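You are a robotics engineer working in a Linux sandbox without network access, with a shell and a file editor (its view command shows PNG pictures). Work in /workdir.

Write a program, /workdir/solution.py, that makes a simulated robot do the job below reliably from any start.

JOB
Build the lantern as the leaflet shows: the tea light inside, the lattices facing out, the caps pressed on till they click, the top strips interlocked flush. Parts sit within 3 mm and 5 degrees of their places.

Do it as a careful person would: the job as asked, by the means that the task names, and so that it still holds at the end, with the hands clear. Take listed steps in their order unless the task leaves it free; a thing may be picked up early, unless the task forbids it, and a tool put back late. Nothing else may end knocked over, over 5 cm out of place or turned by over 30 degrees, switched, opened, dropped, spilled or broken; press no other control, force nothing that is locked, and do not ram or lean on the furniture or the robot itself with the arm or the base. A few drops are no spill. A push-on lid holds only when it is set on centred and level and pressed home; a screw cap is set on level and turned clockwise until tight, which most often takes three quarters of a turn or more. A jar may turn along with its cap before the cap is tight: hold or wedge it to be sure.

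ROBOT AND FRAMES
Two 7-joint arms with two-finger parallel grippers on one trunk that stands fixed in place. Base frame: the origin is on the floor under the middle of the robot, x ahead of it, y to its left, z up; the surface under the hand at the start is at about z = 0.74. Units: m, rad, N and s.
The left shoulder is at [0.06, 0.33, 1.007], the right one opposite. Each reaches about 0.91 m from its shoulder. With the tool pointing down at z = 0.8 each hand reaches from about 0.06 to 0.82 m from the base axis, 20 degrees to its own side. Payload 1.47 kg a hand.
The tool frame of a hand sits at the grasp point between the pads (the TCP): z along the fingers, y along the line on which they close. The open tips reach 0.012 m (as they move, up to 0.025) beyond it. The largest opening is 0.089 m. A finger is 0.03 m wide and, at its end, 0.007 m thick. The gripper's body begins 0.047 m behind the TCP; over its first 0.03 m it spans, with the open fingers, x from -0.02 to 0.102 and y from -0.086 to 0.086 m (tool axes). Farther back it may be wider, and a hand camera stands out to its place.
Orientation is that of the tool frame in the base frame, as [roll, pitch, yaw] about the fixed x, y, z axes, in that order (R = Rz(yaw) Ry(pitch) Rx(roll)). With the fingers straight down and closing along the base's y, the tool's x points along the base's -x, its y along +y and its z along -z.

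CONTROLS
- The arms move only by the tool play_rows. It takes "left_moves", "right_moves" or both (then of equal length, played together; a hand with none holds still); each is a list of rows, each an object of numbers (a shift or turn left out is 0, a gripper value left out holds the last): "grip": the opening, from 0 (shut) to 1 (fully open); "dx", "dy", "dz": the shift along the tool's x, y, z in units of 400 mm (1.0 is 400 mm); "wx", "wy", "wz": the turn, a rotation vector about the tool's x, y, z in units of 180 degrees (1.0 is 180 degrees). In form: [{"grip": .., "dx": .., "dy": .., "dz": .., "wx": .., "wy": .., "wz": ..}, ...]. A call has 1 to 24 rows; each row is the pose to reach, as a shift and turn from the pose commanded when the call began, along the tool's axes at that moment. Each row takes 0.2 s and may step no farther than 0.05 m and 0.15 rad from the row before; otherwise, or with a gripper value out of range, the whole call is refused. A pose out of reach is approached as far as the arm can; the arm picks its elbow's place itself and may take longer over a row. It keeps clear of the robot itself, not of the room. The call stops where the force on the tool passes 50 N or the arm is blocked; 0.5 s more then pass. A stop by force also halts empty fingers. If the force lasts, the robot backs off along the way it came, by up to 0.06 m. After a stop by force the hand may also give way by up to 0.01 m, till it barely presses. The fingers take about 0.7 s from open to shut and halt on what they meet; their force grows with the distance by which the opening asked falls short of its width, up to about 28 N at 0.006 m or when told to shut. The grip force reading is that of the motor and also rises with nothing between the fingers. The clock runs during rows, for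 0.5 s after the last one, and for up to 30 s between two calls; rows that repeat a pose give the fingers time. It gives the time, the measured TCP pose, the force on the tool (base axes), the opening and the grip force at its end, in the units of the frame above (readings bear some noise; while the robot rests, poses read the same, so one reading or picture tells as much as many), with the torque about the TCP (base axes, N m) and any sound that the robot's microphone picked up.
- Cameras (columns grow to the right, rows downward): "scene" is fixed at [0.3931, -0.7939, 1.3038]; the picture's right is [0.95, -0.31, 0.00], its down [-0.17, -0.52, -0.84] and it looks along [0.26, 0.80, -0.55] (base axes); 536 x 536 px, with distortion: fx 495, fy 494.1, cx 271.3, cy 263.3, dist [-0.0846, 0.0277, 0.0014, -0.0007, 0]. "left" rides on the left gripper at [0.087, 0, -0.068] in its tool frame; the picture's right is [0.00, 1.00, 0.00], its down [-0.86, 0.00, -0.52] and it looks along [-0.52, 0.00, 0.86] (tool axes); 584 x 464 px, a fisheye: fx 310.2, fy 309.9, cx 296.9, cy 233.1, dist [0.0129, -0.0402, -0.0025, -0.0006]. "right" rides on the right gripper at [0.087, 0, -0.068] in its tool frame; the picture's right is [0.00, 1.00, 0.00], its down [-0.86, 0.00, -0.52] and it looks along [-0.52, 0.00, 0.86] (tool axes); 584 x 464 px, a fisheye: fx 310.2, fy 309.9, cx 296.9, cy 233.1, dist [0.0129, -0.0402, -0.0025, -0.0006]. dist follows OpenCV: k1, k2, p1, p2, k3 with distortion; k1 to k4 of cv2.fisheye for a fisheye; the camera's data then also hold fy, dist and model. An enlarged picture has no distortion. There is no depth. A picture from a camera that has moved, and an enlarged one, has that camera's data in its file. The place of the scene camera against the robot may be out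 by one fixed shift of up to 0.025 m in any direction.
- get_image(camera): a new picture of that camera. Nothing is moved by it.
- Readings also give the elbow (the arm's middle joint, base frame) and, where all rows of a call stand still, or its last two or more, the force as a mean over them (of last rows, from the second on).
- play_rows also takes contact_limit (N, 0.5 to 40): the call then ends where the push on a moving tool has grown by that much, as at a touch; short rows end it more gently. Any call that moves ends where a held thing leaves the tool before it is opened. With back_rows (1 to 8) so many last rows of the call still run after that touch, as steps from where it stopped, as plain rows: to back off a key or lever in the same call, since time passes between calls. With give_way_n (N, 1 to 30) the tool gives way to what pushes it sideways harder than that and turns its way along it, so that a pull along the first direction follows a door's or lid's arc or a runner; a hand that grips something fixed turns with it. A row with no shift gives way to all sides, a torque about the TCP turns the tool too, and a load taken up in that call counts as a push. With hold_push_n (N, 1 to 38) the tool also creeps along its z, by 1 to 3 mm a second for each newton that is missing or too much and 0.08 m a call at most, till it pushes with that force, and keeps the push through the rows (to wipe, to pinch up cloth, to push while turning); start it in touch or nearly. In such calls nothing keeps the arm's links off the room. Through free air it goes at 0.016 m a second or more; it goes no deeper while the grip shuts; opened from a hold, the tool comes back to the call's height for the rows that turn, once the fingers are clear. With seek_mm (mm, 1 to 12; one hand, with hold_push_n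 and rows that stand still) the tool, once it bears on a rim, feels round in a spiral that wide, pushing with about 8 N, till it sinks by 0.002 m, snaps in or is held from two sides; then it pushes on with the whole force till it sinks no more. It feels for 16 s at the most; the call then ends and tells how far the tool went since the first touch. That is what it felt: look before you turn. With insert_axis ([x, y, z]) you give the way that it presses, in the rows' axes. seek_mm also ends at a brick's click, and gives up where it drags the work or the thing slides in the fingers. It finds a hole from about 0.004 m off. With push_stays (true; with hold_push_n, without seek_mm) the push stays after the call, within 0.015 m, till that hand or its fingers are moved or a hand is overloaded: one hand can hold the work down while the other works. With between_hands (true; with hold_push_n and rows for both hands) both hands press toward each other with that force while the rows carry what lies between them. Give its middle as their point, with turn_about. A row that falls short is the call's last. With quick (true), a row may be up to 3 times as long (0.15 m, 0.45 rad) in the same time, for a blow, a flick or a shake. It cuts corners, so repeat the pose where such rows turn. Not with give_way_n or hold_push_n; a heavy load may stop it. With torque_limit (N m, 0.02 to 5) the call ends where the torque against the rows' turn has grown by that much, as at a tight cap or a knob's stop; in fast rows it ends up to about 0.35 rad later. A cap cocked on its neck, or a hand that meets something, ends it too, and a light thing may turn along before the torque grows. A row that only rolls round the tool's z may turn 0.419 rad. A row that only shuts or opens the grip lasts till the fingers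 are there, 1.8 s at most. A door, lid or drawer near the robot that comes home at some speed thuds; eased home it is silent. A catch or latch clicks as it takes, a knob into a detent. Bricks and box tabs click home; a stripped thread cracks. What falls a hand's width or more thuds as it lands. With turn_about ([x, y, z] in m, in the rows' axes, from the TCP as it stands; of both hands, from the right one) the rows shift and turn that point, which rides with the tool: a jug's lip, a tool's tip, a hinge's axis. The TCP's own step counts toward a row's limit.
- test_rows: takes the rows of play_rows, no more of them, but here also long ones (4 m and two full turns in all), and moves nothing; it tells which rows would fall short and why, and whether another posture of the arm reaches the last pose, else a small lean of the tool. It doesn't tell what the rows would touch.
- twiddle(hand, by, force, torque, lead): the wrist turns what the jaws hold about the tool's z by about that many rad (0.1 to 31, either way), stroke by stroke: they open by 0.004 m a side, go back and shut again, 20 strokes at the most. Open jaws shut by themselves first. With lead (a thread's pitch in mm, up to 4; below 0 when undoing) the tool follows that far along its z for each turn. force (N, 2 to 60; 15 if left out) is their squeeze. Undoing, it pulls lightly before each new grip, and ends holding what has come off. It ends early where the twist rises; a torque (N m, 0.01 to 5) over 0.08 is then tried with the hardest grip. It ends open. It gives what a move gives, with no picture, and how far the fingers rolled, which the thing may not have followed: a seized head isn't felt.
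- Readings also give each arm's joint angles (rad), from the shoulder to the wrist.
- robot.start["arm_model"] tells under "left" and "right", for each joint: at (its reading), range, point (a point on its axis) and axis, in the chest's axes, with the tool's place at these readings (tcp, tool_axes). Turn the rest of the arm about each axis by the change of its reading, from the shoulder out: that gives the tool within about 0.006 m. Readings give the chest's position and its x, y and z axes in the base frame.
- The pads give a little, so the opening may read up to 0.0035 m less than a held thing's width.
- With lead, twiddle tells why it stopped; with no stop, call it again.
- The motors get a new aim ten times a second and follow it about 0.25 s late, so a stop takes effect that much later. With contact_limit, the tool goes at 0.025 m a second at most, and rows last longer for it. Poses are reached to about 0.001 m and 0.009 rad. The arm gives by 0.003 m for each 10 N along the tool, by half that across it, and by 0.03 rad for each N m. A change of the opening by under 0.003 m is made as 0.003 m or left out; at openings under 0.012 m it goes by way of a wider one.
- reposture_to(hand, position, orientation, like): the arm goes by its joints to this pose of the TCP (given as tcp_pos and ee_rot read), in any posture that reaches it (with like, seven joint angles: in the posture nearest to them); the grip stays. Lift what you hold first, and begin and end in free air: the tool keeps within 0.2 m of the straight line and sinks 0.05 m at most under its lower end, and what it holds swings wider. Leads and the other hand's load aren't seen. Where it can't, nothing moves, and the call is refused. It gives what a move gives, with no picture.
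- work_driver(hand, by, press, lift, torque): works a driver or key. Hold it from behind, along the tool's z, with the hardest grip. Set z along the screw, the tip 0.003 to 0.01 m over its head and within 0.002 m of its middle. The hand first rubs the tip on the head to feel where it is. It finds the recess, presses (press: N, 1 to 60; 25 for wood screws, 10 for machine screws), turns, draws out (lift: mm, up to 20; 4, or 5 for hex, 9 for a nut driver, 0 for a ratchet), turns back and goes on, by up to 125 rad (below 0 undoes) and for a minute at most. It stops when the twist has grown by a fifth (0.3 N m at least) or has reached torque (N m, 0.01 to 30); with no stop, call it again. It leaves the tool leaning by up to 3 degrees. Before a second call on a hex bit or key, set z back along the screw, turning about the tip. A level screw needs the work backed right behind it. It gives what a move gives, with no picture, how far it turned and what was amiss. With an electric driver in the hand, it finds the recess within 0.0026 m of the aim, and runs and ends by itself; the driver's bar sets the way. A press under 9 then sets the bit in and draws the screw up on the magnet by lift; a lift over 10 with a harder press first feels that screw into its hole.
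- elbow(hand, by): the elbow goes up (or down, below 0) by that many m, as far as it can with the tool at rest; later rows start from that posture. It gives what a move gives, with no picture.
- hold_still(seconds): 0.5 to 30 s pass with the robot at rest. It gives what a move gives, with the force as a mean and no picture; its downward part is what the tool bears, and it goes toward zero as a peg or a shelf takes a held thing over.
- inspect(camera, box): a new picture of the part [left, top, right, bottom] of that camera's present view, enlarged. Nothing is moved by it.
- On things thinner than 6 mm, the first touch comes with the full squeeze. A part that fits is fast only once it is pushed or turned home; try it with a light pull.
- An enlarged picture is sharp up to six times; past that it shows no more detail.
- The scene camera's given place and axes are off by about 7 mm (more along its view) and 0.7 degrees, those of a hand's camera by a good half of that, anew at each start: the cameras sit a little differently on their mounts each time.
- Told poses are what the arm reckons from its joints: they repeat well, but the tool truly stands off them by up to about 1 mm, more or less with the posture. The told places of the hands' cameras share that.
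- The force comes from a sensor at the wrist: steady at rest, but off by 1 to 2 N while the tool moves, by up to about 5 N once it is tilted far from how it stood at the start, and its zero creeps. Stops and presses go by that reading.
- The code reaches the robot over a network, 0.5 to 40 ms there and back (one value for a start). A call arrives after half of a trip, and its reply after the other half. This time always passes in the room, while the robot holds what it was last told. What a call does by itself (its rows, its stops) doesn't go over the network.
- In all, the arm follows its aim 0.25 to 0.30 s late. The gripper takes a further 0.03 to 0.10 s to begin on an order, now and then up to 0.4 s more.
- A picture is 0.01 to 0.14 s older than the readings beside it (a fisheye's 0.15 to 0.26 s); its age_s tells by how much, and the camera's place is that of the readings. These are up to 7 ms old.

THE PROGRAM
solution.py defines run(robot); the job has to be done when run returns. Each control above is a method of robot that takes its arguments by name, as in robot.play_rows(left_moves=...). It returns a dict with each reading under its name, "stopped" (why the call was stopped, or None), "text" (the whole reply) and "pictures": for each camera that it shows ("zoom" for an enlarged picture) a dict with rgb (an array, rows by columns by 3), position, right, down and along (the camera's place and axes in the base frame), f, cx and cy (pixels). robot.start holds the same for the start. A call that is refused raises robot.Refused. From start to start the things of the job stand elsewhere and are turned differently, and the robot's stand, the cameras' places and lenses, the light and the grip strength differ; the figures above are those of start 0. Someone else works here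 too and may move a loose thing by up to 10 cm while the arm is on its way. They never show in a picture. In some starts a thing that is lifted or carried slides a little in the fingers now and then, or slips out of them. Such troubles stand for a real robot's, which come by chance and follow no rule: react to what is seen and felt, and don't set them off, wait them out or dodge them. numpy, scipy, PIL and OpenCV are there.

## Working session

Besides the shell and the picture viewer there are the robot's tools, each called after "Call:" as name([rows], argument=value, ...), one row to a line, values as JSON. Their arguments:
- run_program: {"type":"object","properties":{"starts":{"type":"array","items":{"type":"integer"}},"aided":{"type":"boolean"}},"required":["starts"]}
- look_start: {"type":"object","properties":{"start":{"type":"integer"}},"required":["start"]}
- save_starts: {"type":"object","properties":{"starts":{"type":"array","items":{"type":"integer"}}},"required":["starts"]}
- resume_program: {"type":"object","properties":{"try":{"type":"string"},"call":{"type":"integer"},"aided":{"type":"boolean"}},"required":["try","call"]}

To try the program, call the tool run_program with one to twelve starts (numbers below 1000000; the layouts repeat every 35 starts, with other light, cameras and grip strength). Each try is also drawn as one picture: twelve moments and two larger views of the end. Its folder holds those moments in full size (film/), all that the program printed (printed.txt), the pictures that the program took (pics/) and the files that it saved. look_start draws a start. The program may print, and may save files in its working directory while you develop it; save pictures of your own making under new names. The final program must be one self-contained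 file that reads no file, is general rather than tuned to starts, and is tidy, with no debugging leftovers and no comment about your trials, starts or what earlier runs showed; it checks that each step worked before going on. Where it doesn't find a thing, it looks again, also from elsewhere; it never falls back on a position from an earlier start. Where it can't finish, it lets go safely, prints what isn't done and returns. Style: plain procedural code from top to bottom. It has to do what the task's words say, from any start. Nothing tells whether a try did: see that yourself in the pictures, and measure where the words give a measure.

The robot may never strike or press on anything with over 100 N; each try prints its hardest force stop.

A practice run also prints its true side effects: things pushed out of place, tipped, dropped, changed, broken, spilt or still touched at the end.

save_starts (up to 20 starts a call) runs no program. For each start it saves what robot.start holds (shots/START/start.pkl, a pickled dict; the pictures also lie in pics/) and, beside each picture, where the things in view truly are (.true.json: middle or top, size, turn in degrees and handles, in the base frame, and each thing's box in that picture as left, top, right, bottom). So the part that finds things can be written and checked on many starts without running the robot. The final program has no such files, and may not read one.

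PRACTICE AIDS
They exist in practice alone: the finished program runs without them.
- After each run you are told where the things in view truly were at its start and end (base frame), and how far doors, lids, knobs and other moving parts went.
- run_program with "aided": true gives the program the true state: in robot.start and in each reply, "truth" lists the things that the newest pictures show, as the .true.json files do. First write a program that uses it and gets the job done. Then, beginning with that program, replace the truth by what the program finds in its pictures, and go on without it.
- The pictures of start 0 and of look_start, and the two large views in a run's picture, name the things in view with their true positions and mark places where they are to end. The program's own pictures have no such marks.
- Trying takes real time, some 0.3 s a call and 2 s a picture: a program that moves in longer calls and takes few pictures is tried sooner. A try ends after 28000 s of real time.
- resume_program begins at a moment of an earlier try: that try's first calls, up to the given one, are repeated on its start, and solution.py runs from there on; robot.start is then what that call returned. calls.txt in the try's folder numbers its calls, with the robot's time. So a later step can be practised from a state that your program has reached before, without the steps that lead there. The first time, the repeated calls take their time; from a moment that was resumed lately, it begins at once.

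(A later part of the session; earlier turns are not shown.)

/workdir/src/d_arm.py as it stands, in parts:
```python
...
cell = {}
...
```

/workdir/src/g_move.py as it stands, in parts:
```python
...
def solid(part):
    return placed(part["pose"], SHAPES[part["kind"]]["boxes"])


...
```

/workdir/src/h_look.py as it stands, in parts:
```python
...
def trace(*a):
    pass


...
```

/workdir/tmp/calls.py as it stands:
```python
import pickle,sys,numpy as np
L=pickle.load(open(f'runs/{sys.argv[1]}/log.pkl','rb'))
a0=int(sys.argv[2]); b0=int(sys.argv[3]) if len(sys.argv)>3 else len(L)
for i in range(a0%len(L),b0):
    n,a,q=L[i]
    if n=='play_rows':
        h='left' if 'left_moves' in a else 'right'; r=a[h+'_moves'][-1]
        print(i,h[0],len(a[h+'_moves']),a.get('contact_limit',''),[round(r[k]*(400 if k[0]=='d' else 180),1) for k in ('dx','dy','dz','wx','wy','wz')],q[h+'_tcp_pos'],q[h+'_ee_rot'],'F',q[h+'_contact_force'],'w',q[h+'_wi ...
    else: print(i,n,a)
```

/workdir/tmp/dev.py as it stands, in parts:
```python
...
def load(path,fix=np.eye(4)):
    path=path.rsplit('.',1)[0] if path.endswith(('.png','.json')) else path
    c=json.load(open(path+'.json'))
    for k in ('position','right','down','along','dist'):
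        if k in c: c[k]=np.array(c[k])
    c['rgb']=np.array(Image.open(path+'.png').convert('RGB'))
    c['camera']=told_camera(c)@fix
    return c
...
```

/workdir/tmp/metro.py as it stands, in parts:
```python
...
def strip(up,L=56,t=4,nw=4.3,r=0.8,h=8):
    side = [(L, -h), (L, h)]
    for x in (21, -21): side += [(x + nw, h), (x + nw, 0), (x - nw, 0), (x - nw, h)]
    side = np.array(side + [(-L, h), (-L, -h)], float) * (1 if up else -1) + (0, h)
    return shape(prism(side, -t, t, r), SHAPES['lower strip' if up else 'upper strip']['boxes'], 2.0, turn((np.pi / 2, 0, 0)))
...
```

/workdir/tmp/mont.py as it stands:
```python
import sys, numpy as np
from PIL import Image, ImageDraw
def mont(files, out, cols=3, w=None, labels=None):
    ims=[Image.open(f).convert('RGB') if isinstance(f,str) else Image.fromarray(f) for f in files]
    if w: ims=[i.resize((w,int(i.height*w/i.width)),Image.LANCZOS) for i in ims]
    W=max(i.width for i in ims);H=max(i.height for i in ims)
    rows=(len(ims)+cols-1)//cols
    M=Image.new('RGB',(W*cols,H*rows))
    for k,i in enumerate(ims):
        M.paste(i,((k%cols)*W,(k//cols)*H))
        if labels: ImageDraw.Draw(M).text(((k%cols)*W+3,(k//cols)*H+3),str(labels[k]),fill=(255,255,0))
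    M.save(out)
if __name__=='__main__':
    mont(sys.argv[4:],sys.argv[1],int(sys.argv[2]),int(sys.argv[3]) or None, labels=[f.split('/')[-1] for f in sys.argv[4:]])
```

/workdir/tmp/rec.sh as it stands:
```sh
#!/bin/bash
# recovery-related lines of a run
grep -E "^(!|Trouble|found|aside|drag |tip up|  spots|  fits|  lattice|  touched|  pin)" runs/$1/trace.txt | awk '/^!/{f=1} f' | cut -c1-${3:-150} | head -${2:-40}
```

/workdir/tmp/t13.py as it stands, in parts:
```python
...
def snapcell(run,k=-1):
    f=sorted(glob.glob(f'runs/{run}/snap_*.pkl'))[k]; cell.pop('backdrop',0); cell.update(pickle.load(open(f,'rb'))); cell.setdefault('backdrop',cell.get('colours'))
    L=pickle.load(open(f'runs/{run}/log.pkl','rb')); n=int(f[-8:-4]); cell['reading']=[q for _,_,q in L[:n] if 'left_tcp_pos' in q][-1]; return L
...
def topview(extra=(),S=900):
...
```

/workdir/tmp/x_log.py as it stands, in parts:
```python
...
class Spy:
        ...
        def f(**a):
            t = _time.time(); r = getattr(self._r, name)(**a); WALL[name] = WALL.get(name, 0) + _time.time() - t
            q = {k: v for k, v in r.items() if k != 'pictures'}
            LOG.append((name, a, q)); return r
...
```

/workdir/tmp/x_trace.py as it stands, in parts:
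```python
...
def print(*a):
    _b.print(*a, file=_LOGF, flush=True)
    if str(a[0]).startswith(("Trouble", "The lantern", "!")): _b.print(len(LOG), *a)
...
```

```bash
cd /workdir && for s in 42 46 48 49; do echo "== $s: "; awk '/^tip up/{if(l)print l; l=""; f=1; next} /^drag|^found/{f=0} f&&/lead/{l=$2" "$3} END{print l}' runs/029_start$s/trace.txt | tr '\n' ';'; echo; done; python3 tmp/calls.py 029_start52 440 480 | cut -c1-130 | tail -32
```

```text
== 42: 
8 -0.2;9 0.2;9 0.4;23 8.8;
== 46: 
5 0.3;6 0.1;7 -0.0;6 0.1;7 0.4;8 0.2;11 -0.2;11 -0.1;11 -0.0;11 0.0;8 0.2;11 0.6;11 0.2;8 0.4;11 0.2;23 6.9;
== 48: 
6 0.2;6 -0.4;7 -0.1;7 -0.1;7 -0.4;9 0.5;6 -0.2;6 0.2;
== 49: 
10 -0.2;9 0.2;23 6.4;23 8.0;11 0.0;
448 l 2  [0.0, 0.0, -2.3, 0.0, 0.0, 0.0] [0.665, 0.1652, 0.7663] [3.14, -0.002, -1.574] F [0.3, -0.3, 0.7] w 0.0  
449 l 2  [0.0, 0.0, -0.1, 0.0, 0.0, 0.0] [0.6651, 0.1652, 0.7663] [3.14, -0.002, -1.574] F [0.4, -0.2, 0.7] w 0.0  
450 l 23 6 [-45.0, -0.1, -0.0, 0.0, 0.0, 0.0] [0.6654, 0.1756, 0.7668] [3.14, -0.005, -1.574] F [0.8, -1.0, 0.9] w 0.0  ["stopped 
451 l 1  [-1.3, -0.0, -0.0, 0.0, 0.0, 0.0] [0.6658, 0.176, 0.7671] [3.14, -0.005, -1.576] F [1.0, -2.4, 0.3] w 0.0  
452 l 1  [-1.1, -0.0, -0.0, 0.0, 0.0, 0.0] [0.6655, 0.176, 0.7669] [3.141, -0.007, -1.578] F [1.8, -3.7, 0.5] w 0.0  
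453 l 1  [-0.8, -0.0, -0.0, 0.0, 0.0, 0.0] [0.6655, 0.1761, 0.7674] [3.141, -0.009, -1.579] F [2.0, -4.5, 0.8] w 0.0  
454 l 1  [-0.6, 0.0, -8.2, 0.0, 0.0, 0.0] [0.6658, 0.1764, 0.7762] [-3.14, -0.009, -1.578] F [1.7, -4.4, 1.0] w 0.0  
455 l 1  [-1.2, 0.0, -8.1, 0.0, 0.0, 0.0] [0.665, 0.177, 0.7838] [-3.141, -0.011, -1.58] F [1.9, -4.8, 1.0] w 0.0  
456 l 1  [-1.7, 0.0, -7.9, 0.0, 0.0, 0.0] [0.6656, 0.1786, 0.7926] [-3.14, -0.011, -1.578] F [2.2, -4.8, 1.3] w 0.0  
457 l 1  [-2.2, 0.0, -7.7, 0.0, 0.0, 0.0] [0.6655, 0.1803, 0.7998] [-3.14, -0.011, -1.58] F [1.8, -5.7, 1.9] w 0.0  
458 l 1  [-2.5, 0.0, -7.6, 0.0, 0.0, 0.0] [0.6654, 0.1832, 0.8082] [-3.138, -0.009, -1.58] F [1.6, -4.8, 1.9] w 0.0  
459 l 1  [-3.2, 0.0, -7.3, 0.0, 0.0, 0.0] [0.6656, 0.1866, 0.8157] [-3.136, -0.007, -1.574] F [1.9, -4.6, 2.9] w 0.0  
460 l 1  [-3.6, 0.0, -7.0, 0.0, 0.0, 0.0] [0.6662, 0.1902, 0.8231] [-3.136, -0.007, -1.574] F [2.2, -4.7, 2.7] w 0.0  
461 l 1  [-4.1, -0.0, -6.7, 0.0, 0.0, 0.0] [0.6659, 0.1944, 0.8303] [-3.134, -0.007, -1.574] F [2.3, -4.9, 3.5] w 0.0  
462 l 1  [-4.4, -0.0, -6.4, 0.0, 0.0, 0.0] [0.6669, 0.1988, 0.8368] [-3.134, -0.007, -1.574] F [2.5, -5.0, 3.7] w 0.0  
463 l 1  [-4.8, -0.0, -6.1, 0.0, 0.0, 0.0] [0.6662, 0.2035, 0.8432] [-3.134, -0.007, -1.574] F [2.6, -5.1, 4.7] w 0.0  
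464 l 1  [-5.1, -0.0, -5.8, 0.0, 0.0, 0.0] [0.6669, 0.209, 0.8491] [-3.133, -0.007, -1.574] F [2.8, -4.9, 4.9] w 0.0  
465 l 1  [-5.5, -0.0, -5.4, 0.0, 0.0, 0.0] [0.6669, 0.2155, 0.8554] [-3.133, -0.005, -1.573] F [2.5, -4.1, 4.8] w 0.0  
466 l 1  [-6.0, -0.0, -4.9, 0.0, 0.0, 0.0] [0.6668, 0.2208, 0.8604] [-3.133, -0.005, -1.573] F [2.6, -4.2, 5.7] w 0.0  
467 l 1  [-6.2, -0.0, -4.6, 0.0, 0.0, 0.0] [0.667, 0.2271, 0.8653] [-3.133, -0.005, -1.573] F [2.1, -4.2, 6.4] w 0.0  
468 l 1  [-6.5, -0.0, -4.2, 0.0, 0.0, 0.0] [0.6673, 0.2341, 0.8701] [-3.133, -0.003, -1.573] F [1.9, -3.8, 6.3] w 0.0  
469 l 1  [-6.8, -0.0, -3.7, 0.0, 0.0, 0.0] [0.6676, 0.2411, 0.874] [-3.131, -0.003, -1.573] F [1.9, -3.5, 6.9] w 0.0  
470 l 1  [-7.1, -0.0, -3.3, 0.0, 0.0, 0.0] [0.6675, 0.2487, 0.8777] [-3.131, -0.003, -1.573] F [3.1, -3.1, 7.4] w 0.0  
471 l 1  [-7.3, -0.0, -2.9, 0.0, 0.0, 0.0] [0.6676, 0.2566, 0.8808] [-3.13, -0.002, -1.571] F [3.1, -2.5, 8.3] w 0.0  
472 l 1  [-7.4, -0.0, -2.5, 0.0, 0.0, 0.0] [0.6675, 0.2637, 0.8834] [-3.131, -0.002, -1.573] F [3.0, -2.1, 7.7] w 0.0  
473 l 1  [-7.7, -0.0, -1.8, 0.0, 0.0, 0.0] [0.6678, 0.2717, 0.8852] [-3.133, 0.0, -1.571] F [1.5, -2.0, 8.1] w 0.0  
474 l 1  [-7.8, -0.0, -1.3, 0.0, 0.0, 0.0] [0.6678, 0.28, 0.8868] [-3.131, 0.0, -1.571] F [2.0, -1.2, 7.6] w 0.0  
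475 l 1  [-7.9, -0.0, -0.6, 0.0, 0.0, 0.0] [0.6677, 0.2888, 0.8876] [-3.131, 0.0, -1.569] F [2.4, -0.3, 8.3] w 0.0  
476 l 1  [-8.0, -0.0, -0.3, 0.0, 0.0, 0.0] [0.668, 0.2975, 0.8881] [-3.131, 0.002, -1.569] F [2.0, 0.1, 8.8] w 0.0  
477 l 1  [-8.0, -0.0, -0.2, 0.0, 0.0, 0.0] [0.6678, 0.3054, 0.8881] [-3.131, 0.002, -1.569] F [1.6, -0.5, 8.2] w 0.0  
478 l 2  [0.0, 0.0, -5.0, 0.0, 0.0, 0.0] [0.6665, 0.3054, 0.8886] [-3.136, 0.0, -1.569] F [1.6, -0.3, 3.0] w 0.0  
479 l 5  [0.0, 0.0, -40.0, 0.0, 0.0, 0.0] [0.665, 0.3045, 0.9263] [3.142, -0.002, -1.571] F [0.9, 0.2, 0.7] w 0.0  ['heard: thud']
```

```bash
cd /workdir && cat tmp/t13.py | head -60; cat tmp/t32.py; bash tmp/rec.sh 029_start40 400 | grep -vE "^  (spots|fits|lattice)" | awk '/dropped panel/{f=1} f' | head -14; for s in 37 39 40 42 46 48 49 52 55; do echo -n "$s: "; awk '/dropped panel/{f=1} f&&/^== call/{print $3}' runs/029_start$s/trace.txt | head -4 | tr '\n' ' '; echo; done
```

```text
exec(open('tmp/dev.py').read())
import glob,sys
def snapcell(run,k=-1):
    f=sorted(glob.glob(f'runs/{run}/snap_*.pkl'))[k]; cell.pop('backdrop',0); cell.update(pickle.load(open(f,'rb'))); cell.setdefault('backdrop',cell.get('colours'))
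    L=pickle.load(open(f'runs/{run}/log.pkl','rb')); n=int(f[-8:-4]); cell['reading']=[q for _,_,q in L[:n] if 'left_tcp_pos' in q][-1]; return L
def show():
    for p in cell['parts']:
        if 'seat' not in p: print(p['kind'],p['pose'][:3,3].round(3),round(yaw_of(p['pose'])/DEG),p.get('lost',''))
def survey_of(run,first=True):
    """survey pictures of a run with the cameras fixed as in its first snapshot"""
    snapcell(run,1); fs=[f for f in sorted(glob.glob(f'runs/{run}/pics/*.png')) if f.endswith(('left.png','right.png')) and not os.path.basename(f).startswith('000')]
    fs=fs[:16] if first else fs[-16:]
    return [load(f,cell['camera_fix']['left' if 'left' in os.path.basename(f) else 'right']) for f in fs]
def topview(extra=(),S=900):
    im=np.zeros((int(0.8*S),int(1.3*S),3),np.uint8)
    def px(p): return np.round(np.c_[(0.75-p[:,1])*S,(1.0-p[:,0])*S]).astype(np.int32)
    g=map_points(0)[cell['area']][:,:2]; cv2.fillConvexPoly(im,cv2.convexHull(px(g)),(40,70,50))
    def draw(B,c): cv2.polylines(im,[cv2.convexHull(px(corners([B])))],True,c,1,cv2.LINE_AA)
    for B in cell['fixtures']: draw(B,(200,200,200))
    for p in cell['parts']:
        for B in solid(p): draw(B,(255,160,60) if 'seat' not in p else (120,160,255))
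    for B,c in extra: draw(B,c)
    return im
exec(open('tmp/t13.py').read())
VIS=[]
def set_aside(part,ch):
    print('ASIDE',part['kind'],ch['hand'],ch['spot'][:3,3],ch['spot'][2,:3],'cost %.2f'%ch['grasp']['cost'],'pick z',(part['pose']@ch['grasp']['closing'])[2,2].round(2),'put z',(ch['spot']@ch['grasp']['pose'])[2,2].round(2)); part['pose']=ch['spot']
    VIS.extend((B,(255,255,0)) for B in solid(part))
def drag(part,way,hand,poses,width):
    T=way[-1]@part['pose']; print('DRAG',hand,width,len(way),apply(T,middle_of(part['kind']))[:2],round(yaw_of(way[-1])/DEG),'lean',poses[0][2,2].round(2))
    for M in way[::6]: VIS.extend((B,(120,60,60)) for B in placed(M@part['pose'],SHAPES[part['kind']]['boxes']))
    if part['kind']=='panel':
        F=laid('panel',T,np.array([0,np.copysign(1,T[2,1]),0]))
        if gaps([F],SHAPES['panel']['boxes'],obstacles(part)[1:])[0]>-0.003: T=F
    part['pose']=T
def tip_up(panel,foot,length,hand,start,stood): print('TIP',hand,foot[:2,3],length); panel['pose']=head_up(stood); VIS.extend((B,(0,255,255)) for B in solid(panel))
def examine(*a): pass
def fit_part(part,hand,grasp,name,seat): print('DIRECT',hand,round(grasp['cost'],2),'fallen' if part is PART else ''); part.update(seat=seat,place=name,pose=the_base()['pose']@seat)
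def simulate():
    VIS.clear(); VIS.extend((B,(255,0,0)) for B in solid(PART)); kind=PART['kind']
    for n in range(14):
        t=time.time()
        try: fit_next(kind)
        except Trouble as e: print('Trouble',e); break
        if time.time()-t>8: print('   t',round(time.time()-t,1))
        if 'seat' in PART: break
    return topview(VIS,330)
def fallen(spec):
    if ':' not in spec:
        cell.update(pickle.load(open(f'tmp/fallen_{spec}.pkl','rb'))); cell.setdefault('reading',None)
    else:
        run,n=spec.split(':'); snapcell(run,[i for i,f in enumerate(sorted(glob.glob(f'runs/{run}/snap_*.pkl'))) if int(f[-8:-4])==int(n)][0])
    return [p for p in cell['parts'] if p.get('lost') is False and 'seat' not in p and not upright(p)][0]
if __name__=='__main__':
  ims=[]
  for spec in sys.argv[1:]:
    PART=fallen(spec); print('==',spec,PART['kind'],PART['pose'][2,:3]); ims.append(simulate())
  mont(ims,'tmp/m.png',3)
! dropped panel 10 20 [0.58 0.11 1.06]
Trouble: the panel is not in the fingers
found panel 0.99 [0.7025, -0.0986, 0.7593] [-0.06  0.98  0.2 ] True
found cap 1.0 [0.7923, -0.126, 0.7492] [ 0. -0.  1.] False
aside upper strip right 0.0 [ 0.62 -0.19] [0.44 0.21] [0. 0. 1.]
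aside upper strip right 0.0 [ 0.7  -0.25] [ 0.46 -0.23] [0. 0. 1.]
drag panel right 0.07 15 [ 0.73 -0.15] [ 0.71 -0.22] -22
found panel 0.97 [0.7191, -0.1309, 0.7556] [-0.01  0.98  0.18] False
drag panel right 0.07 9 [ 0.73 -0.19] [ 0.71 -0.22] -9
found panel 0.97 [0.7145, -0.137, 0.7537] [-0.    0.99  0.17] True
drag panel right 0.07 6 [ 0.72 -0.2 ] [ 0.71 -0.22] -6
found panel 0.97 [0.7144, -0.1432, 0.7534] [-0.01  0.99  0.16] True
drag panel right 0.07 5 [ 0.72 -0.2 ] [ 0.71 -0.22] -6
found panel 0.96 [0.7139, -0.1485, 0.7528] [-0.    0.99  0.16] False
37: 290 362 444 464 
39: 285 331 339 414 
40: 186 279 298 314 
42: 246 371 407 435 
46: 238 302 320 349 
48: 142 204 223 241 
49: 267 339 349 377 
52: 258 320 340 362 
55: 314 388 414 441 
```

```bash
cd /workdir && cat > tmp/t33.py <<'EOF'
exec(open('tmp/t13.py').read())
ims=[]
for run,n in [(37,444),(39,414),(40,279),(42,371),(46,302),(48,204),(49,339),(52,320),(55,388)]:
    run='029_start%d'%run
    snapcell(run,[i for i,f in enumerate(sorted(glob.glob(f'runs/{run}/snap_*.pkl'))) if int(f[-8:-4])==int(n)][0])
    P=[p for p in cell['parts'] if p['kind']=='panel' and p.get('lost') is False and 'seat' not in p]
    im=topview([(B,(255,0,0)) for p in P for B in solid(p)],400); cv2.putText(im,run,(5,15),0,0.5,(255,255,255)); ims.append(im)
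mont(ims,'tmp/m.png',3)
EOF
timeout 200 python3 tmp/t33.py
```

```text
(no output)
```

View /workdir/tmp/m.png

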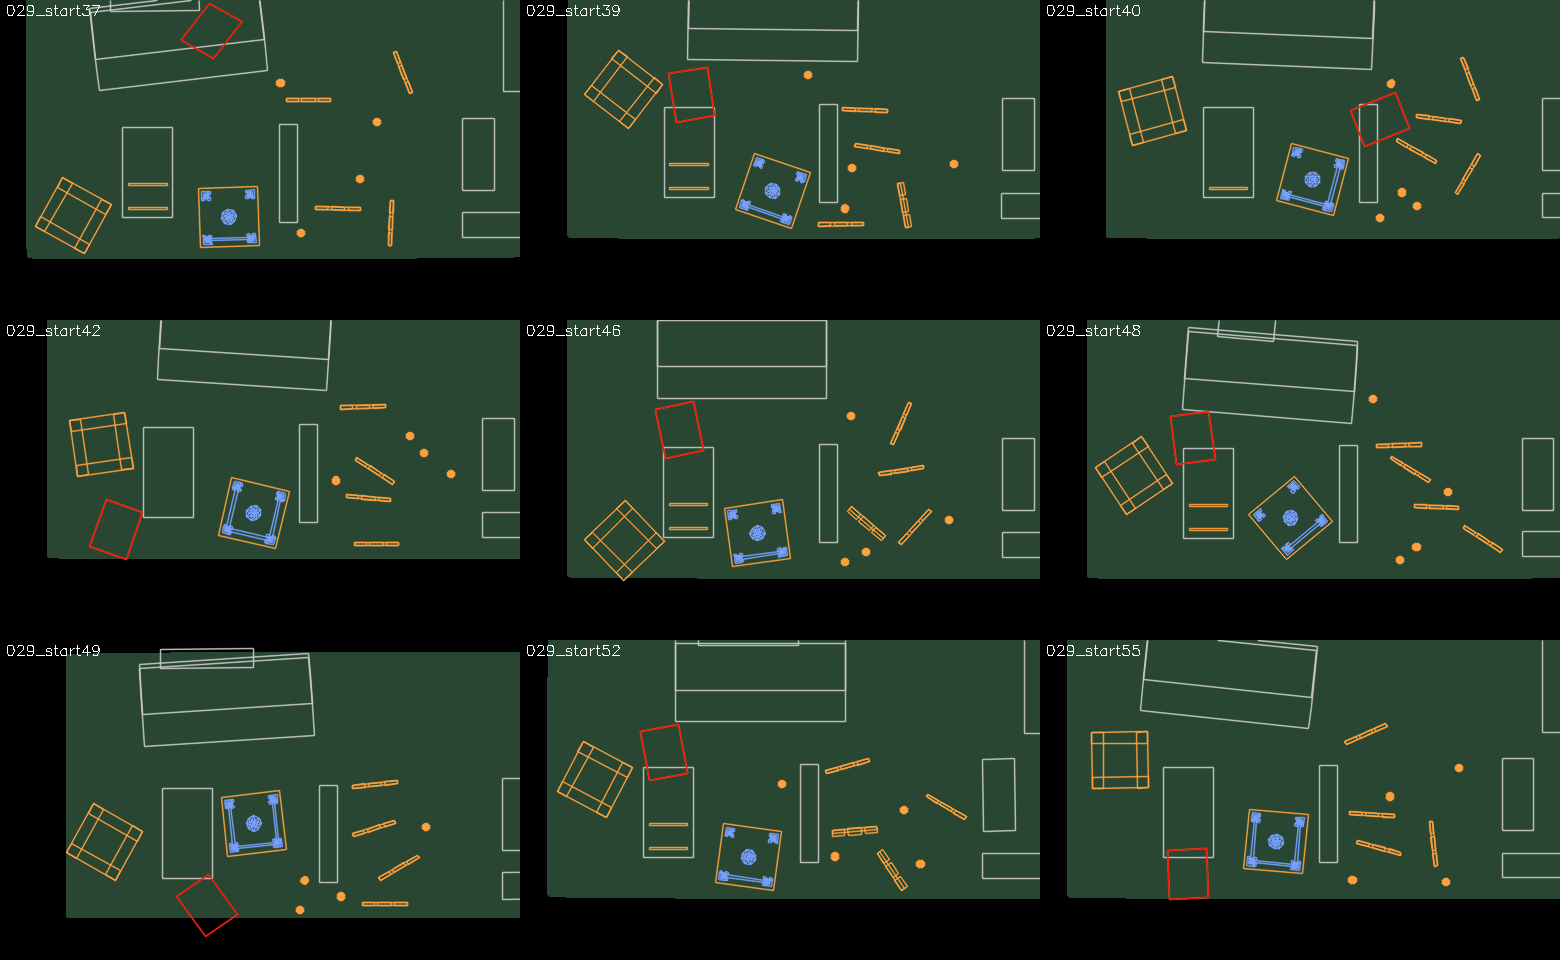

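```bash
cd /workdir && ls shots | head -3; ls tmp/*.py | tr '\n' ' '; python3 - <<'EOF'
import pickle,glob,numpy as np
np.set_printoptions(precision=3,suppress=True,linewidth=150)
s=pickle.load(open(sorted(glob.glob('shots/*/start.pkl'))[0],'rb'))
for h in ('left','right'):
    m=s['arm_model'][h]
    for k in m: print(h,k,np.array(m[k]).tolist())
EOF
cat src/e_map.py | head -75; cat tmp/dev.py
```

```text
0
1
10
tmp/base.py tmp/calls.py tmp/dev.py tmp/e.py tmp/e1.py tmp/ed.py tmp/metro.py tmp/mont.py tmp/stats.py tmp/t1.py tmp/t10.py tmp/t11.py tmp/t12.py tmp/t13.py tmp/t14.py tmp/t15.py tmp/t16.py tmp/t2.py tmp/t20.py tmp/t21.py tmp/t22.py tmp/t23.py tmp/t24.py tmp/t25.py tmp/t26.py tmp/t3.py tmp/t30.py tmp/t31.py tmp/t32.py tmp/t33.py tmp/t4.py tmp/t40.py tmp/t5.py tmp/t6.py tmp/t7.py tmp/t8.py tmp/t9.py tmp/tools.py tmp/x_drop.py tmp/x_log.py tmp/x_main.py tmp/x_resume.py tmp/x_small.py tmp/x_survey.py tmp/x_trace.py left at [-0.39095, 0.24679, 0.65083, 1.72491, -0.15656, 1.22191, -2.84314]
left range [[-3.05433, 3.05433], [-2.02458, 2.05949], [-3.05433, 3.05433], [-0.05236, 3.15905], [-3.05433, 3.05433], [-1.65806, 3.10669], [-3.05433, 3.05433]]
left point [[0.06, 0.33, 0.0], [0.06, 0.33, 0.0], [0.1262, 0.3573, 0.2841], [0.1757, 0.3433, 0.2739], [0.5119, 0.2523, 0.2291], [0.5119, 0.2523, 0.2291], [0.5846, 0.2297, 0.1322]]
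left axis [[0.0, 0.0, -1.0], [-0.381, 0.9246, 0.0], [-0.2258, -0.0931, -0.9697], [0.2401, 0.9594, -0.148], [-0.8983, 0.2774, 0.3409], [0.2945, 0.9556, -0.0015], [-0.0006, 0.0017, 1.0]]
left slides [False, False, False, False, False, False, False]
left tcp [0.5847, 0.2294, -0.0176]
left tool_axes [[-1.0, 0.0006, -0.0006], [0.0006, 1.0, -0.0017], [0.0006, -0.0017, -1.0]]
right at [1.38562, -0.57526, -0.83165, 2.18341, -0.42167, 1.38666, -2.41763]
right range [[-3.05433, 3.05433], [-2.02458, 2.05949], [-3.05433, 3.05433], [-0.05236, 3.15905], [-3.05433, 3.05433], [-1.65806, 3.10669], [-3.05433, 3.05433]]
right point [[0.06, -0.33, 0.0], [0.06, -0.33, 0.0], [0.0307, -0.4867, 0.2458], [0.0743, -0.4647, 0.2651], [0.3574, -0.257, 0.2721], [0.3574, -0.257, 0.2721], [0.4144, -0.2067, 0.1751]]
right axis [[0.0, 0.0, 1.0], [-0.9829, 0.1841, 0.0], [-0.1002, -0.5347, 0.8391], [-0.5479, 0.7336, 0.4021], [0.7371, 0.6507, -0.1827], [-0.6619, 0.7496, -0.0004], [0.0006, 0.0, -1.0]]
right slides [False, False, False, False, False, False, False]
right tcp [0.4145, -0.2067, 0.0253]
right tool_axes [[-1.0, 0.0007, -0.0006], [0.0007, 1.0, 0.0], [0.0006, 0.0, -1.0]]


# ---------------------------------------------------------------- the table, seen from above

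MAP_CORNER, MAP_STEP, MAP_SIZE = np.array([0.2, -0.75]), 2 * MM, (450, 800)


def map_points(z, every=1):
    """The places of the map's cells; rows go along x, columns along y."""
    cells = np.moveaxis(np.mgrid[:MAP_SIZE[0]:every, :MAP_SIZE[1]:every], 0, -1)
    return np.dstack([MAP_CORNER + cells * MAP_STEP, np.full(cells.shape[:2], z)])


def tints(picture):
    """Per pixel: how much redder it is than the green table top, how surely it shows that top (above 0: it does),
    and how much bluer and brighter it is."""
    if "tints" not in picture:
        image = cv2.GaussianBlur(picture["rgb"].astype(np.float32), (0, 0), 0.8)
        logs = np.log(image + 8)
        red, blue, bright = logs[..., 0] - logs[..., 1], logs[..., 2] - logs[..., 1], logs[..., 1]
        lit = (image[..., 1] > 36) & (image[..., 0] < 245)
        green = lit & (red < -0.04) & (blue < -0.03) & (red + blue < -0.15)
        if green.mean() > 0.02:
            cell["green"] = [np.median(tint[green]) for tint in (red, blue, bright)]
        red, blue, bright = (tint - usual for tint, usual in zip((red, blue, bright), cell["green"]))
        bare = np.minimum(0.065 - 0.5 * (red + blue), 0.19 - red)
        picture["tints"] = np.dstack([red, np.where(lit, bare, -0.05), blue, bright]).astype(np.float32)
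    return picture["tints"]


def from_above(picture, image, points, outside):
    uv = project(picture, points).astype(np.float32)
    return cv2.remap(image, uv, None, cv2.INTER_LINEAR, borderMode=cv2.BORDER_CONSTANT, borderValue=(outside,) * 3)


def calibrate(pictures, table):
    """Find how a hand's camera really sits on its mount, and the table's height: they are right
    when the mottle of the table top agrees between all the pictures."""
    count = len(pictures)
    prior = np.zeros((6 * count + 1,) * 2)
    prior[:-1, :-1] = (np.kron(np.ones((count, count)), np.diag([4 * MM] * 3 + [0.007] * 3) ** 2)
                       + np.kron(np.eye(count), np.diag([0.3 * MM] * 3 + [0.001] * 3) ** 2))
    prior[-1, -1] = (10 * MM) ** 2
    state = np.zeros(6 * count + 1)
    for blur in (3.0, 3.0, 2.0, 2.0, 1.2, 1.2, 1.0, 1.0):
        points = map_points(table + state[-1], 2)
        mottles, weights = [], []
        for k, picture in enumerate(pictures):
            picture["camera"] = told_camera(picture) @ from_vector(state[6 * k:6 * k + 6])
            red, bare = np.moveaxis(from_above(picture, cv2.GaussianBlur(tints(picture)[..., :2], (0, 0), 1), points, -1), -1, 0)
            steep = unit(picture["camera"][:3, 3] - points)[..., 2] > 0.55
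            good = ndimage.binary_erosion((bare > 0.015) & steep, iterations=2).astype(float)
            fine, coarse = (ndimage.gaussian_filter(red * good, s) / (ndimage.gaussian_filter(good, s) + 1e-6) for s in (blur, 3 * blur))
            mottles.append(fine - coarse)
            weights.append(ndimage.binary_erosion(good, iterations=int(2 * blur) + 1))
        mottles, weights = np.array(mottles), np.array(weights, float)
        shares = weights / np.maximum(weights.sum(0), 1)
        slope_x, slope_y = ((shares * g).sum(0) for g in np.gradient(mottles, 2 * MAP_STEP, axis=(1, 2)))
        errors = (mottles - (shares * mottles).sum(0)) * weights
        normal, gradient, mean = np.zeros_like(prior), np.zeros_like(state), np.zeros((*slope_x.shape, len(state)), np.float32)
        for k, picture in enumerate(pictures):
            rays, axes = points - picture["camera"][:3, 3], picture["camera"][:3, :3]
            slope = np.dstack([slope_x, slope_y, -(slope_x * rays[..., 0] + slope_y * rays[..., 1]) / rays[..., 2]])
            change = np.dstack([-slope @ axes, -np.cross(rays, slope) @ axes, slope[..., 2]]) * weights[k][..., None]
            own = np.r_[6 * k:6 * k + 6, len(state) - 1]
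            normal[np.ix_(own, own)] += np.tensordot(change, change, ((0, 1), (0, 1)))
            gradient[own] += np.tensordot(errors[k], change, 2)
            mean[..., own] += change * np.sqrt(shares[k])[..., None]
        mean = mean.reshape(-1, len(state)).astype(float)
        variance = 10 * blur ** 2 * (errors ** 2).sum() / weights.sum()
        state -= np.linalg.solve((normal - mean.T @ mean) / variance + np.linalg.inv(prior),
                                 gradient / variance + np.linalg.solve(prior, state))
    return from_vector(state[:-1].reshape(count, 6).mean(0)), table + state[-1]
import sys, json, glob, os, time, pickle
sys.path.insert(0,'/workdir/tmp')
from mont import mont
from PIL import Image
for _f in sorted(glob.glob('/workdir/src/*.py')): exec(compile(open(_f).read(),_f,'exec'))
np.set_printoptions(precision=2,suppress=True,linewidth=170)
def load(path,fix=np.eye(4)):
    path=path.rsplit('.',1)[0] if path.endswith(('.png','.json')) else path
    c=json.load(open(path+'.json'))
    for k in ('position','right','down','along','dist'):
        if k in c: c[k]=np.array(c[k])
    c['rgb']=np.array(Image.open(path+'.png').convert('RGB'))
    c['camera']=told_camera(c)@fix
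    return c
def overlay(pic,items,scale=1,gain=1.4,crop=None):
    im=cv2.resize(np.clip(pic['rgb']*gain,0,255).astype(np.uint8),None,fx=scale,fy=scale,interpolation=cv2.INTER_CUBIC)
    cols=[(255,0,0),(0,255,255),(255,255,0),(255,0,255),(0,255,0),(80,80,255)]
    allp=[]
    for k,it in enumerate(items):
        form,T=it[:2]; scr=it[2] if len(it)>2 else ()
        p,n,w=visible_edges(pic,SHAPES[form] if isinstance(form,str) else form,T,scr)
        if not len(p): continue
        uv=(project(pic,apply(T,p))+0.5)*scale-0.5; allp.append(uv)
        for u in uv: cv2.circle(im,(int(u[0]*16),int(u[1]*16)),14,cols[k%6],-1,cv2.LINE_AA,4)
    if crop and allp:
        a=np.concatenate(allp); lo=np.maximum(a.min(0)-crop,0).astype(int); hi=(a.max(0)+crop).astype(int); im=im[lo[1]:hi[1],lo[0]:hi[0]]
    return np.ascontiguousarray(im)
```

```bash
cd /workdir && cat src/f_find.py; cat src/a_geom.py
```

```text
# Footprints in mm: half length, half width (None if round) and half the opening.
FOOTPRINTS = {"leaflet": (96, 211, 0), "panel rack": (113, 62, 0), "post rack": (122, 23, 0), "base": (74, 74, 0),
              "frame": (70, 70, 42), "light": (19, None, 0), "lower strip": (56, 4, 0), "cap": (10, None, 0)}


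def occupancy(pictures, z):
    """A map at that height: 1 where no picture shows bare table through the cell, -1 where one does."""
    points = map_points(z)
    bare = np.max([from_above(picture, tints(picture)[..., 1], points, -1) for picture in pictures], axis=0)
    return np.clip((0.022 - bare) / 0.02, -1, 1).astype(np.float32)


def table_area(occupied):
    """The cells of the green top."""
    labels, _ = ndimage.label(ndimage.binary_opening(occupied < 0, iterations=2))
    largest = labels == np.argmax(np.bincount(labels.ravel())[1:]) + 1
    hull = cv2.convexHull(cv2.findNonZero(largest.astype(np.uint8)))
    return ndimage.binary_erosion(cv2.fillConvexPoly(np.zeros(MAP_SIZE, np.uint8), hull, 1), border_value=1)


def outside_by(footprint, x, y):
    """How far points lie outside a footprint (half length, half width or None if round, half opening), in mm."""
    length, width, hole = footprint
    distance = np.hypot(x, y) - length if width is None else np.maximum(abs(x) - length, abs(y) - width)
    return np.maximum(distance, hole - np.maximum(abs(x), abs(y))) if hole else distance


def footprint_cells(footprint, T, margin):
    local = apply(inverse(T), map_points(T[2, 3])) / MM
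    return outside_by(footprint, local[..., 0], local[..., 1]) < margin


def match_footprint(occupied, footprint):
    """The best place for a footprint in the map: its score (1 at most) and its pose on the table."""
    reach = int((np.hypot(footprint[0], footprint[1] or 0) + 10) * MM / MAP_STEP)
    x, y = np.mgrid[-reach:reach + 1, -reach:reach + 1] * MAP_STEP / MM
    period = np.pi / 2 if footprint[0] == footprint[1] else np.pi

    def best_at(yaw):
        distance = outside_by(footprint, x * np.cos(yaw) + y * np.sin(yaw), y * np.cos(yaw) - x * np.sin(yaw))
        solid, rim = np.clip(-distance / 2, 0, 1), np.clip(np.minimum(distance, 9 - distance) / 2, 0, 1)
        scores = cv2.filter2D(occupied, -1, (solid / solid.sum() - rim / rim.sum()) / 2, borderType=cv2.BORDER_CONSTANT)
        at = np.unravel_index(np.argmax(scores), scores.shape)
        return scores[at], yaw, at

    score, yaw, at = best_at(0.0)
    if footprint[1] is not None:
        score, yaw, at = max(best_at(a) for a in np.arange(0, period, 3 * DEG))
        score, yaw, at = max(best_at(yaw + a * DEG) for a in (-1.5, -0.75, 0, 0.75, 1.5))
    return score, level(*(MAP_CORNER + np.array(at) * MAP_STEP), cell["table"], wrap(yaw, period))


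def take_footprint(occupied, name, least):
    """Find one such thing in the map and strike it out there. Returns its pose, or None."""
    score, T = match_footprint(occupied, FOOTPRINTS[name])
    if score < least:
        return None
    occupied[footprint_cells(FOOTPRINTS[name], T, 4) & (occupied > -0.5)] = 0
    return T


def take_strangers(occupied, pictures):
    """Boxes round the broad things that are left in the map, as high as the pictures allow them to be."""
    labels, count = ndimage.label(ndimage.binary_opening(occupied > 0, np.ones((11, 11))))
    boxes = []
    for cells in (labels == k + 1 for k in range(count)):
        if cells.sum() * (MAP_STEP / MM) ** 2 < 2500:
            continue
        cells = ndimage.binary_dilation(cells, np.ones((3, 3)), iterations=15, mask=occupied > 0)
        points, height = map_points(cell["table"])[cells][::7], 0.02
        while height < 0.3 and np.mean(np.max([from_above(picture, tints(picture)[..., 1], (points + UP * height)[None], -1)
                                               for picture in pictures], axis=0) < 0.02) > 0.04:
            height += 0.02
        middle, size, angle = cv2.minAreaRect(points[:, :2].astype(np.float32))
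        boxes.append((level(*middle, cell["table"] + height / 2, angle * DEG), np.r_[np.array(size) / 2 + 0.01, height / 2]))
        occupied[ndimage.binary_dilation(cells, iterations=2)] = 0
    return boxes


def leaflet_boxes(T):
    """The leaflet leans back from the front edge of its footprint."""
    sheet = T @ pose((-0.095, 0, 0), turn((0, 30 * DEG, 0)))
    return placed(sheet, [box(-4, 60, -212, 212, 0, 300)]) + placed(T, [box(-20, 97, -212, 212, 0, 120)])


def find_things(pictures):
    """Find the kit's parts, the boxes of all else that stands on the table, and those of the racks among them."""
    occupied = occupancy(pictures, cell["table"] + 7 * MM)
    cell["area"] = table_area(occupied)
    occupied *= cell["area"]
    found = {name: take_footprint(occupied, name, 0.55) for name in ("leaflet", "panel rack", "base", "frame", "post rack")}
    fixtures, parts, racks = take_strangers(occupied, pictures), [], []
    if found["leaflet"] is not None:
        fixtures += leaflet_boxes(found["leaflet"])
    for kind, pitch, height, yaw in (("post", 65, 17, 0.0), ("panel", 60, 4, -np.pi / 2)):
        if found[kind + " rack"] is not None:
            length, width, _ = FOOTPRINTS[kind + " rack"]
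            racks += placed(found[kind + " rack"], [box(-length, length, -width, width, 0, 17)])
            parts += [(kind, found[kind + " rack"] @ level((k - 1.5) * pitch * MM, 0, height * MM, yaw)) for k in range(4)]
    parts += [(kind, found[kind]) for kind in ("base", "frame")]
    for kind, count in (("light", 1), ("lower strip", 4), ("cap", 4)):
        parts += [(kind, take_footprint(occupied, kind, 0.62)) for _ in range(count)]
    return [dict(kind=kind, pose=T) for kind, T in parts if T is not None], racks + fixtures, racks
import functools
import itertools

import cv2
import numpy as np
from scipy import ndimage, sparse
from scipy.sparse import csgraph
from scipy.spatial.transform import Rotation

MM = 0.001
DEG = np.pi / 180
UP = np.array([0.0, 0.0, 1.0])


# ---------------------------------------------------------------- poses (4 x 4 matrices)

def pose(position=(0, 0, 0), rotation=None):
    T = np.eye(4)
    T[:3, 3] = position
    if rotation is not None:
        T[:3, :3] = rotation
    return T


def turn(vector):
    return Rotation.from_rotvec(vector).as_matrix()


def level(x, y, z, yaw=0.0):
    return pose((x, y, z), turn(UP * yaw))


def inverse(T):
    return pose(-T[:3, :3].T @ T[:3, 3], T[:3, :3].T)


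def apply(T, points):
    return np.asarray(points) @ T[:3, :3].T + T[:3, 3]


def shifted(T, shift):
    moved = np.array(T)
    moved[..., :3, 3] += shift
    return moved


def from_vector(v):
    return pose(v[:3], turn(v[3:]))


def to_vector(T):
    return np.r_[T[:3, 3], Rotation.from_matrix(T[:3, :3]).as_rotvec()]


def near(A, B, shift, angle):
    """Whether two poses differ by less than that shift and turn."""
    change = to_vector(inverse(A) @ B)
    return np.linalg.norm(change[:3]) < shift and np.linalg.norm(change[3:]) < angle


def yaw_of(T):
    return np.arctan2(T[1, 0] - T[0, 1], T[0, 0] + T[1, 1])


def wrap(angle, period=2 * np.pi):
    return (angle + period / 2) % period - period / 2


def unit(v):
    return v / (np.linalg.norm(v, axis=-1, keepdims=True) + 1e-12)


def dot(a, b):
    return (a * b).sum(-1)
```

```bash
cd /workdir && ls runs/029_start55/film | head -20; python3 tmp/mont.py tmp/m.png 3 520 runs/029_start55/pics/000_scene.png runs/029_start49/pics/000_scene.png runs/029_start42/pics/000_scene.png $(ls runs/029_start55/pics/*left.png | sed -n '8p;9p') $(ls runs/029_start55/film/* | sed -n '6p')
```

```text
00_0s.png
01_47s.png
02_132s.png
03_193s.png
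04_309s.png
05_428s.png
06_659s.png
07_923s.png
08_1140s.png
09_1335s.png
10_1657s.png
11_1915s.png
```

View /workdir/tmp/m.png

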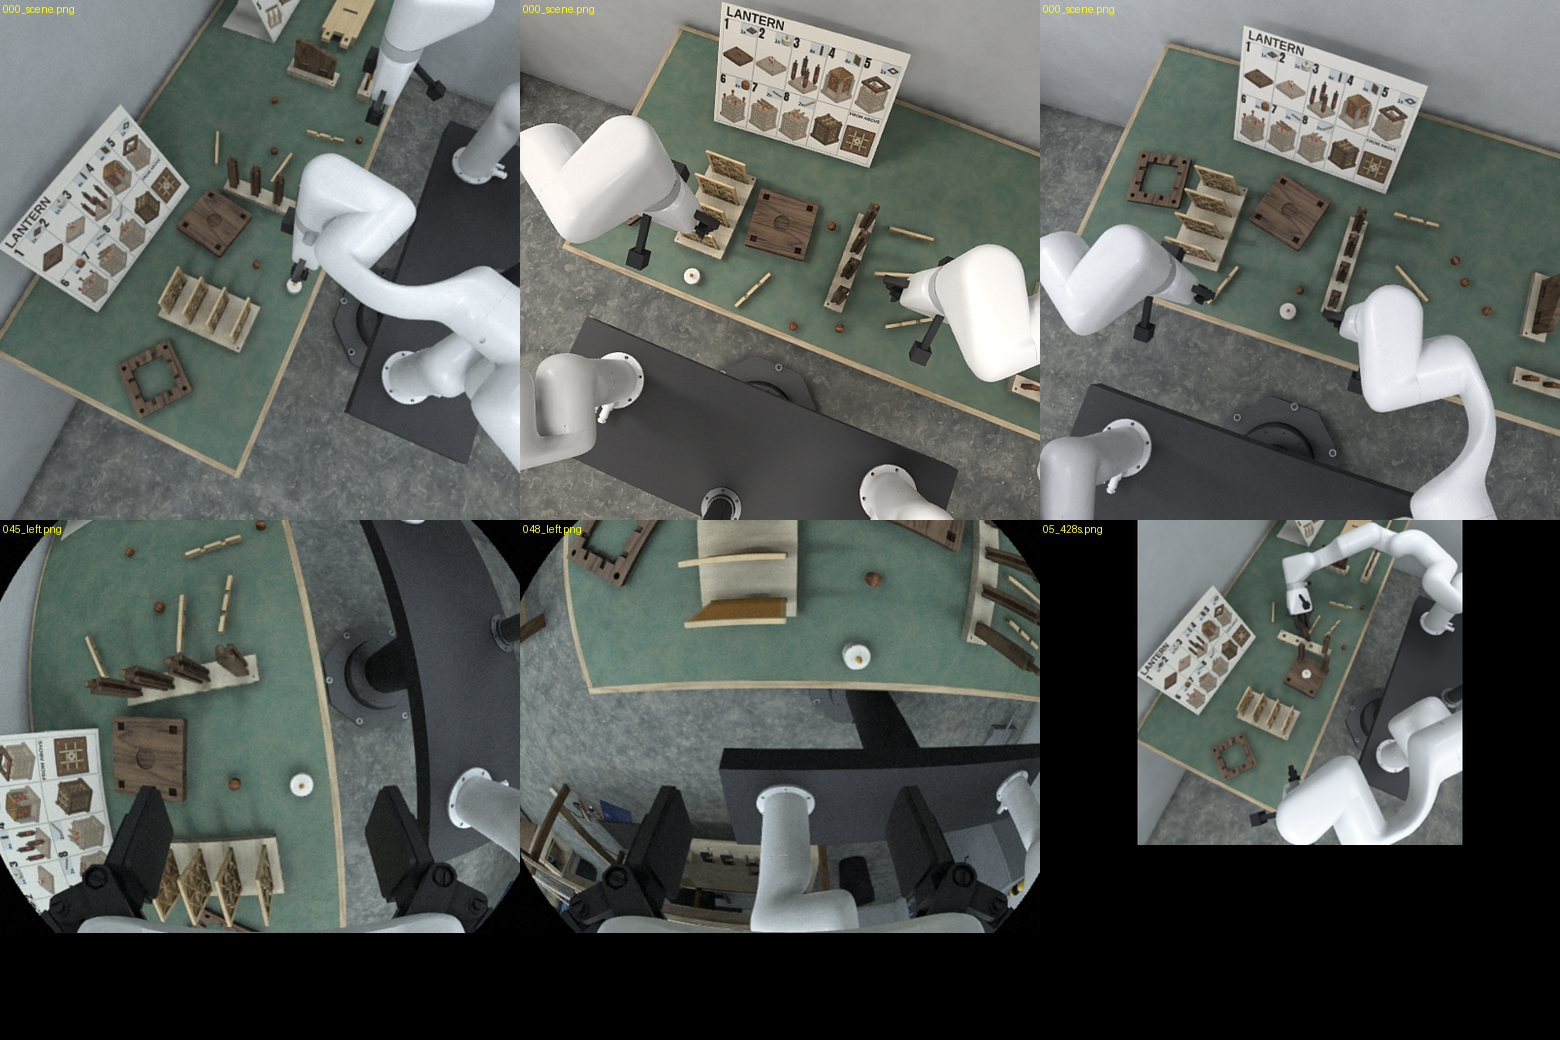

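```bash
cd /workdir && cat > tmp/t34.py <<'EOF'
import re,sys,numpy as np
for s in sys.argv[1:]:
    print('==',s); rows=[];head=None;n=0
    for l in open(f'runs/029_start{s}/trace.txt'):
        if l.startswith('drag panel'): head=l.strip(); rows=[]
        m=re.match(r'  lead (\d+) (\S+) \[(.*)\] (\S+)',l)
        if m and head: rows.append([float(x) for x in m.group(3).split()]+[float(m.group(4))])
        if l.startswith('found panel') and head:
            r=np.array(rows); n+=1
            if len(r)>3 and n<4:
                print(head[11:],'->',l[16:70].strip()); g=r[r[:,2]<-3.5]
                print('   mu',(np.hypot(g[:,0],g[:,1])/-g[:,2]).round(2)[::2],'depth',r[-1,3])
            head=None
EOF
python3 tmp/t34.py 40 48 42 55 49 46
```

```text
== 40
right 0.07 15 [ 0.73 -0.15] [ 0.71 -0.22] -22 -> [0.7191, -0.1309, 0.7556] [-0.01  0.98  0.18] False
   mu [0.27 0.37 0.42 0.36 0.02 0.17 0.24 0.13] depth 17.2
right 0.07 9 [ 0.73 -0.19] [ 0.71 -0.22] -9 -> [0.7145, -0.137, 0.7537] [-0.    0.99  0.17] True
   mu [0.22 0.34 0.27 0.35 0.31] depth 7.9
right 0.07 6 [ 0.72 -0.2 ] [ 0.71 -0.22] -6 -> [0.7144, -0.1432, 0.7534] [-0.01  0.99  0.16] True
   mu [0.46 0.38 0.36] depth 5.5
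== 48
left 0.07 25 [0.77 0.38] [0.69 0.45] -8 -> [0.6548, 0.459, 0.7431] [-0. -1.  0.] False
   mu [0.04 0.34 0.39 0.2  0.11 0.24 0.19 0.3  0.22 0.26 0.27 0.42 0.27] depth 19.9
left 0.07 5 [0.72 0.47] [0.7  0.45] -7 -> [0.6384, 0.4483, 0.7431] [ 0. -1.  0.] False
   mu [0.36 0.4 ] depth 3.2
left 0.07 36 [0.58 0.45] [0.72 0.35] 90 -> [0.6508, 0.4614, 0.7431] [ 0. -1.  0.] False
   mu [0.16 0.18 0.11 0.06] depth 3.0
== 42
left 0.07 36 [0.42 0.34] [0.49 0.53] -80 -> [0.477, 0.4607, 0.7434] [-0.  1.  0.] False
   mu [0.44 0.2  0.18 0.14 0.31 0.18 0.15 0.11 0.35 0.09 0.08 0.11 0.42 0.22
 0.28 0.04 0.15 0.03] depth 13.0
left 0.07 22 [0.42 0.48] [0.53 0.52] -71 -> [0.5104, 0.4655, 0.7434] [0. 1. 0.] False
   mu [0.3  0.24 0.18 0.16 0.09 0.13 0.14 0.16 0.2  0.13 0.06] depth 3.0
left 0.07 15 [0.56 0.44] [0.53 0.4 ] -61 -> [0.5164, 0.4685, 0.7434] [0. 1. 0.] False
   mu [0.31 0.38 0.12 0.23 0.08 0.11 0.28] depth 2.6
== 55
left 0.07 36 [0.36 0.38] [0.43 0.58] -70 -> [0.419, 0.4165, 0.7541] [-0.03  0.98  0.18] True
   mu [0.4  0.29 0.16 0.31] depth 3.0
left 0.07 36 [0.36 0.41] [0.47 0.58] -91 -> [0.4286, 0.4799, 0.7536] [-0.2   0.98  0.  ] False
   mu [0.4  0.36 0.35 0.14 0.17 0.31] depth 4.8
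left 0.07 27 [0.37 0.48] [0.47 0.57] -88 -> [0.4355, 0.5038, 0.7438] [-0.  1.  0.] False
   mu [0.17 0.21 0.39] depth 13.0
== 49
right 0.07 36 [0.29 0.2 ] [ 0.4 -0. ] 58 -> [0.3558, 0.2178, 0.7545] [-0.08  0.99  0.12] True
   mu [0.18 0.28 0.35] depth 3.2
right 0.07 36 [0.31 0.18] [ 0.4  -0.02] 60 -> [0.3837, 0.1804, 0.7529] [-0.    0.98  0.18] False
   mu [0.06 0.46 0.36 0.43] depth 3.0
left 0.07 31 [0.34 0.14] [ 0.41 -0.04] 45 -> [0.3988, 0.0757, 0.7429] [0. 1. 0.] False
   mu [0.34 0.34 0.39 0.4  0.27 0.17 0.38 0.48 0.48 0.5  0.44 0.42 0.53 0.52
 0.5 ] depth 16.5
== 46
left 0.07 35 [0.79 0.37] [0.66 0.52] 78 -> [0.6946, 0.4546, 0.7442] [-0. -1.  0.] False
   mu [0.3  0.19 0.09 0.14 0.05 0.19 0.32 0.15 0.61 0.26 0.26 0.2  0.32 0.05
 0.09 0.3  0.16 0.22] depth 19.7
left 0.07 8 [0.72 0.51] [0.67 0.52] 24 -> [0.6737, 0.4592, 0.7442] [-0. -1.  0.] False
   mu [0.15 0.32 0.24 0.25] depth 4.8
left 0.07 5 [0.69 0.52] [0.67 0.52] 14 -> [0.6644, 0.4588, 0.7442] [ 0. -1.  0.] False
   mu [0.02 0.13] depth 4.3
```

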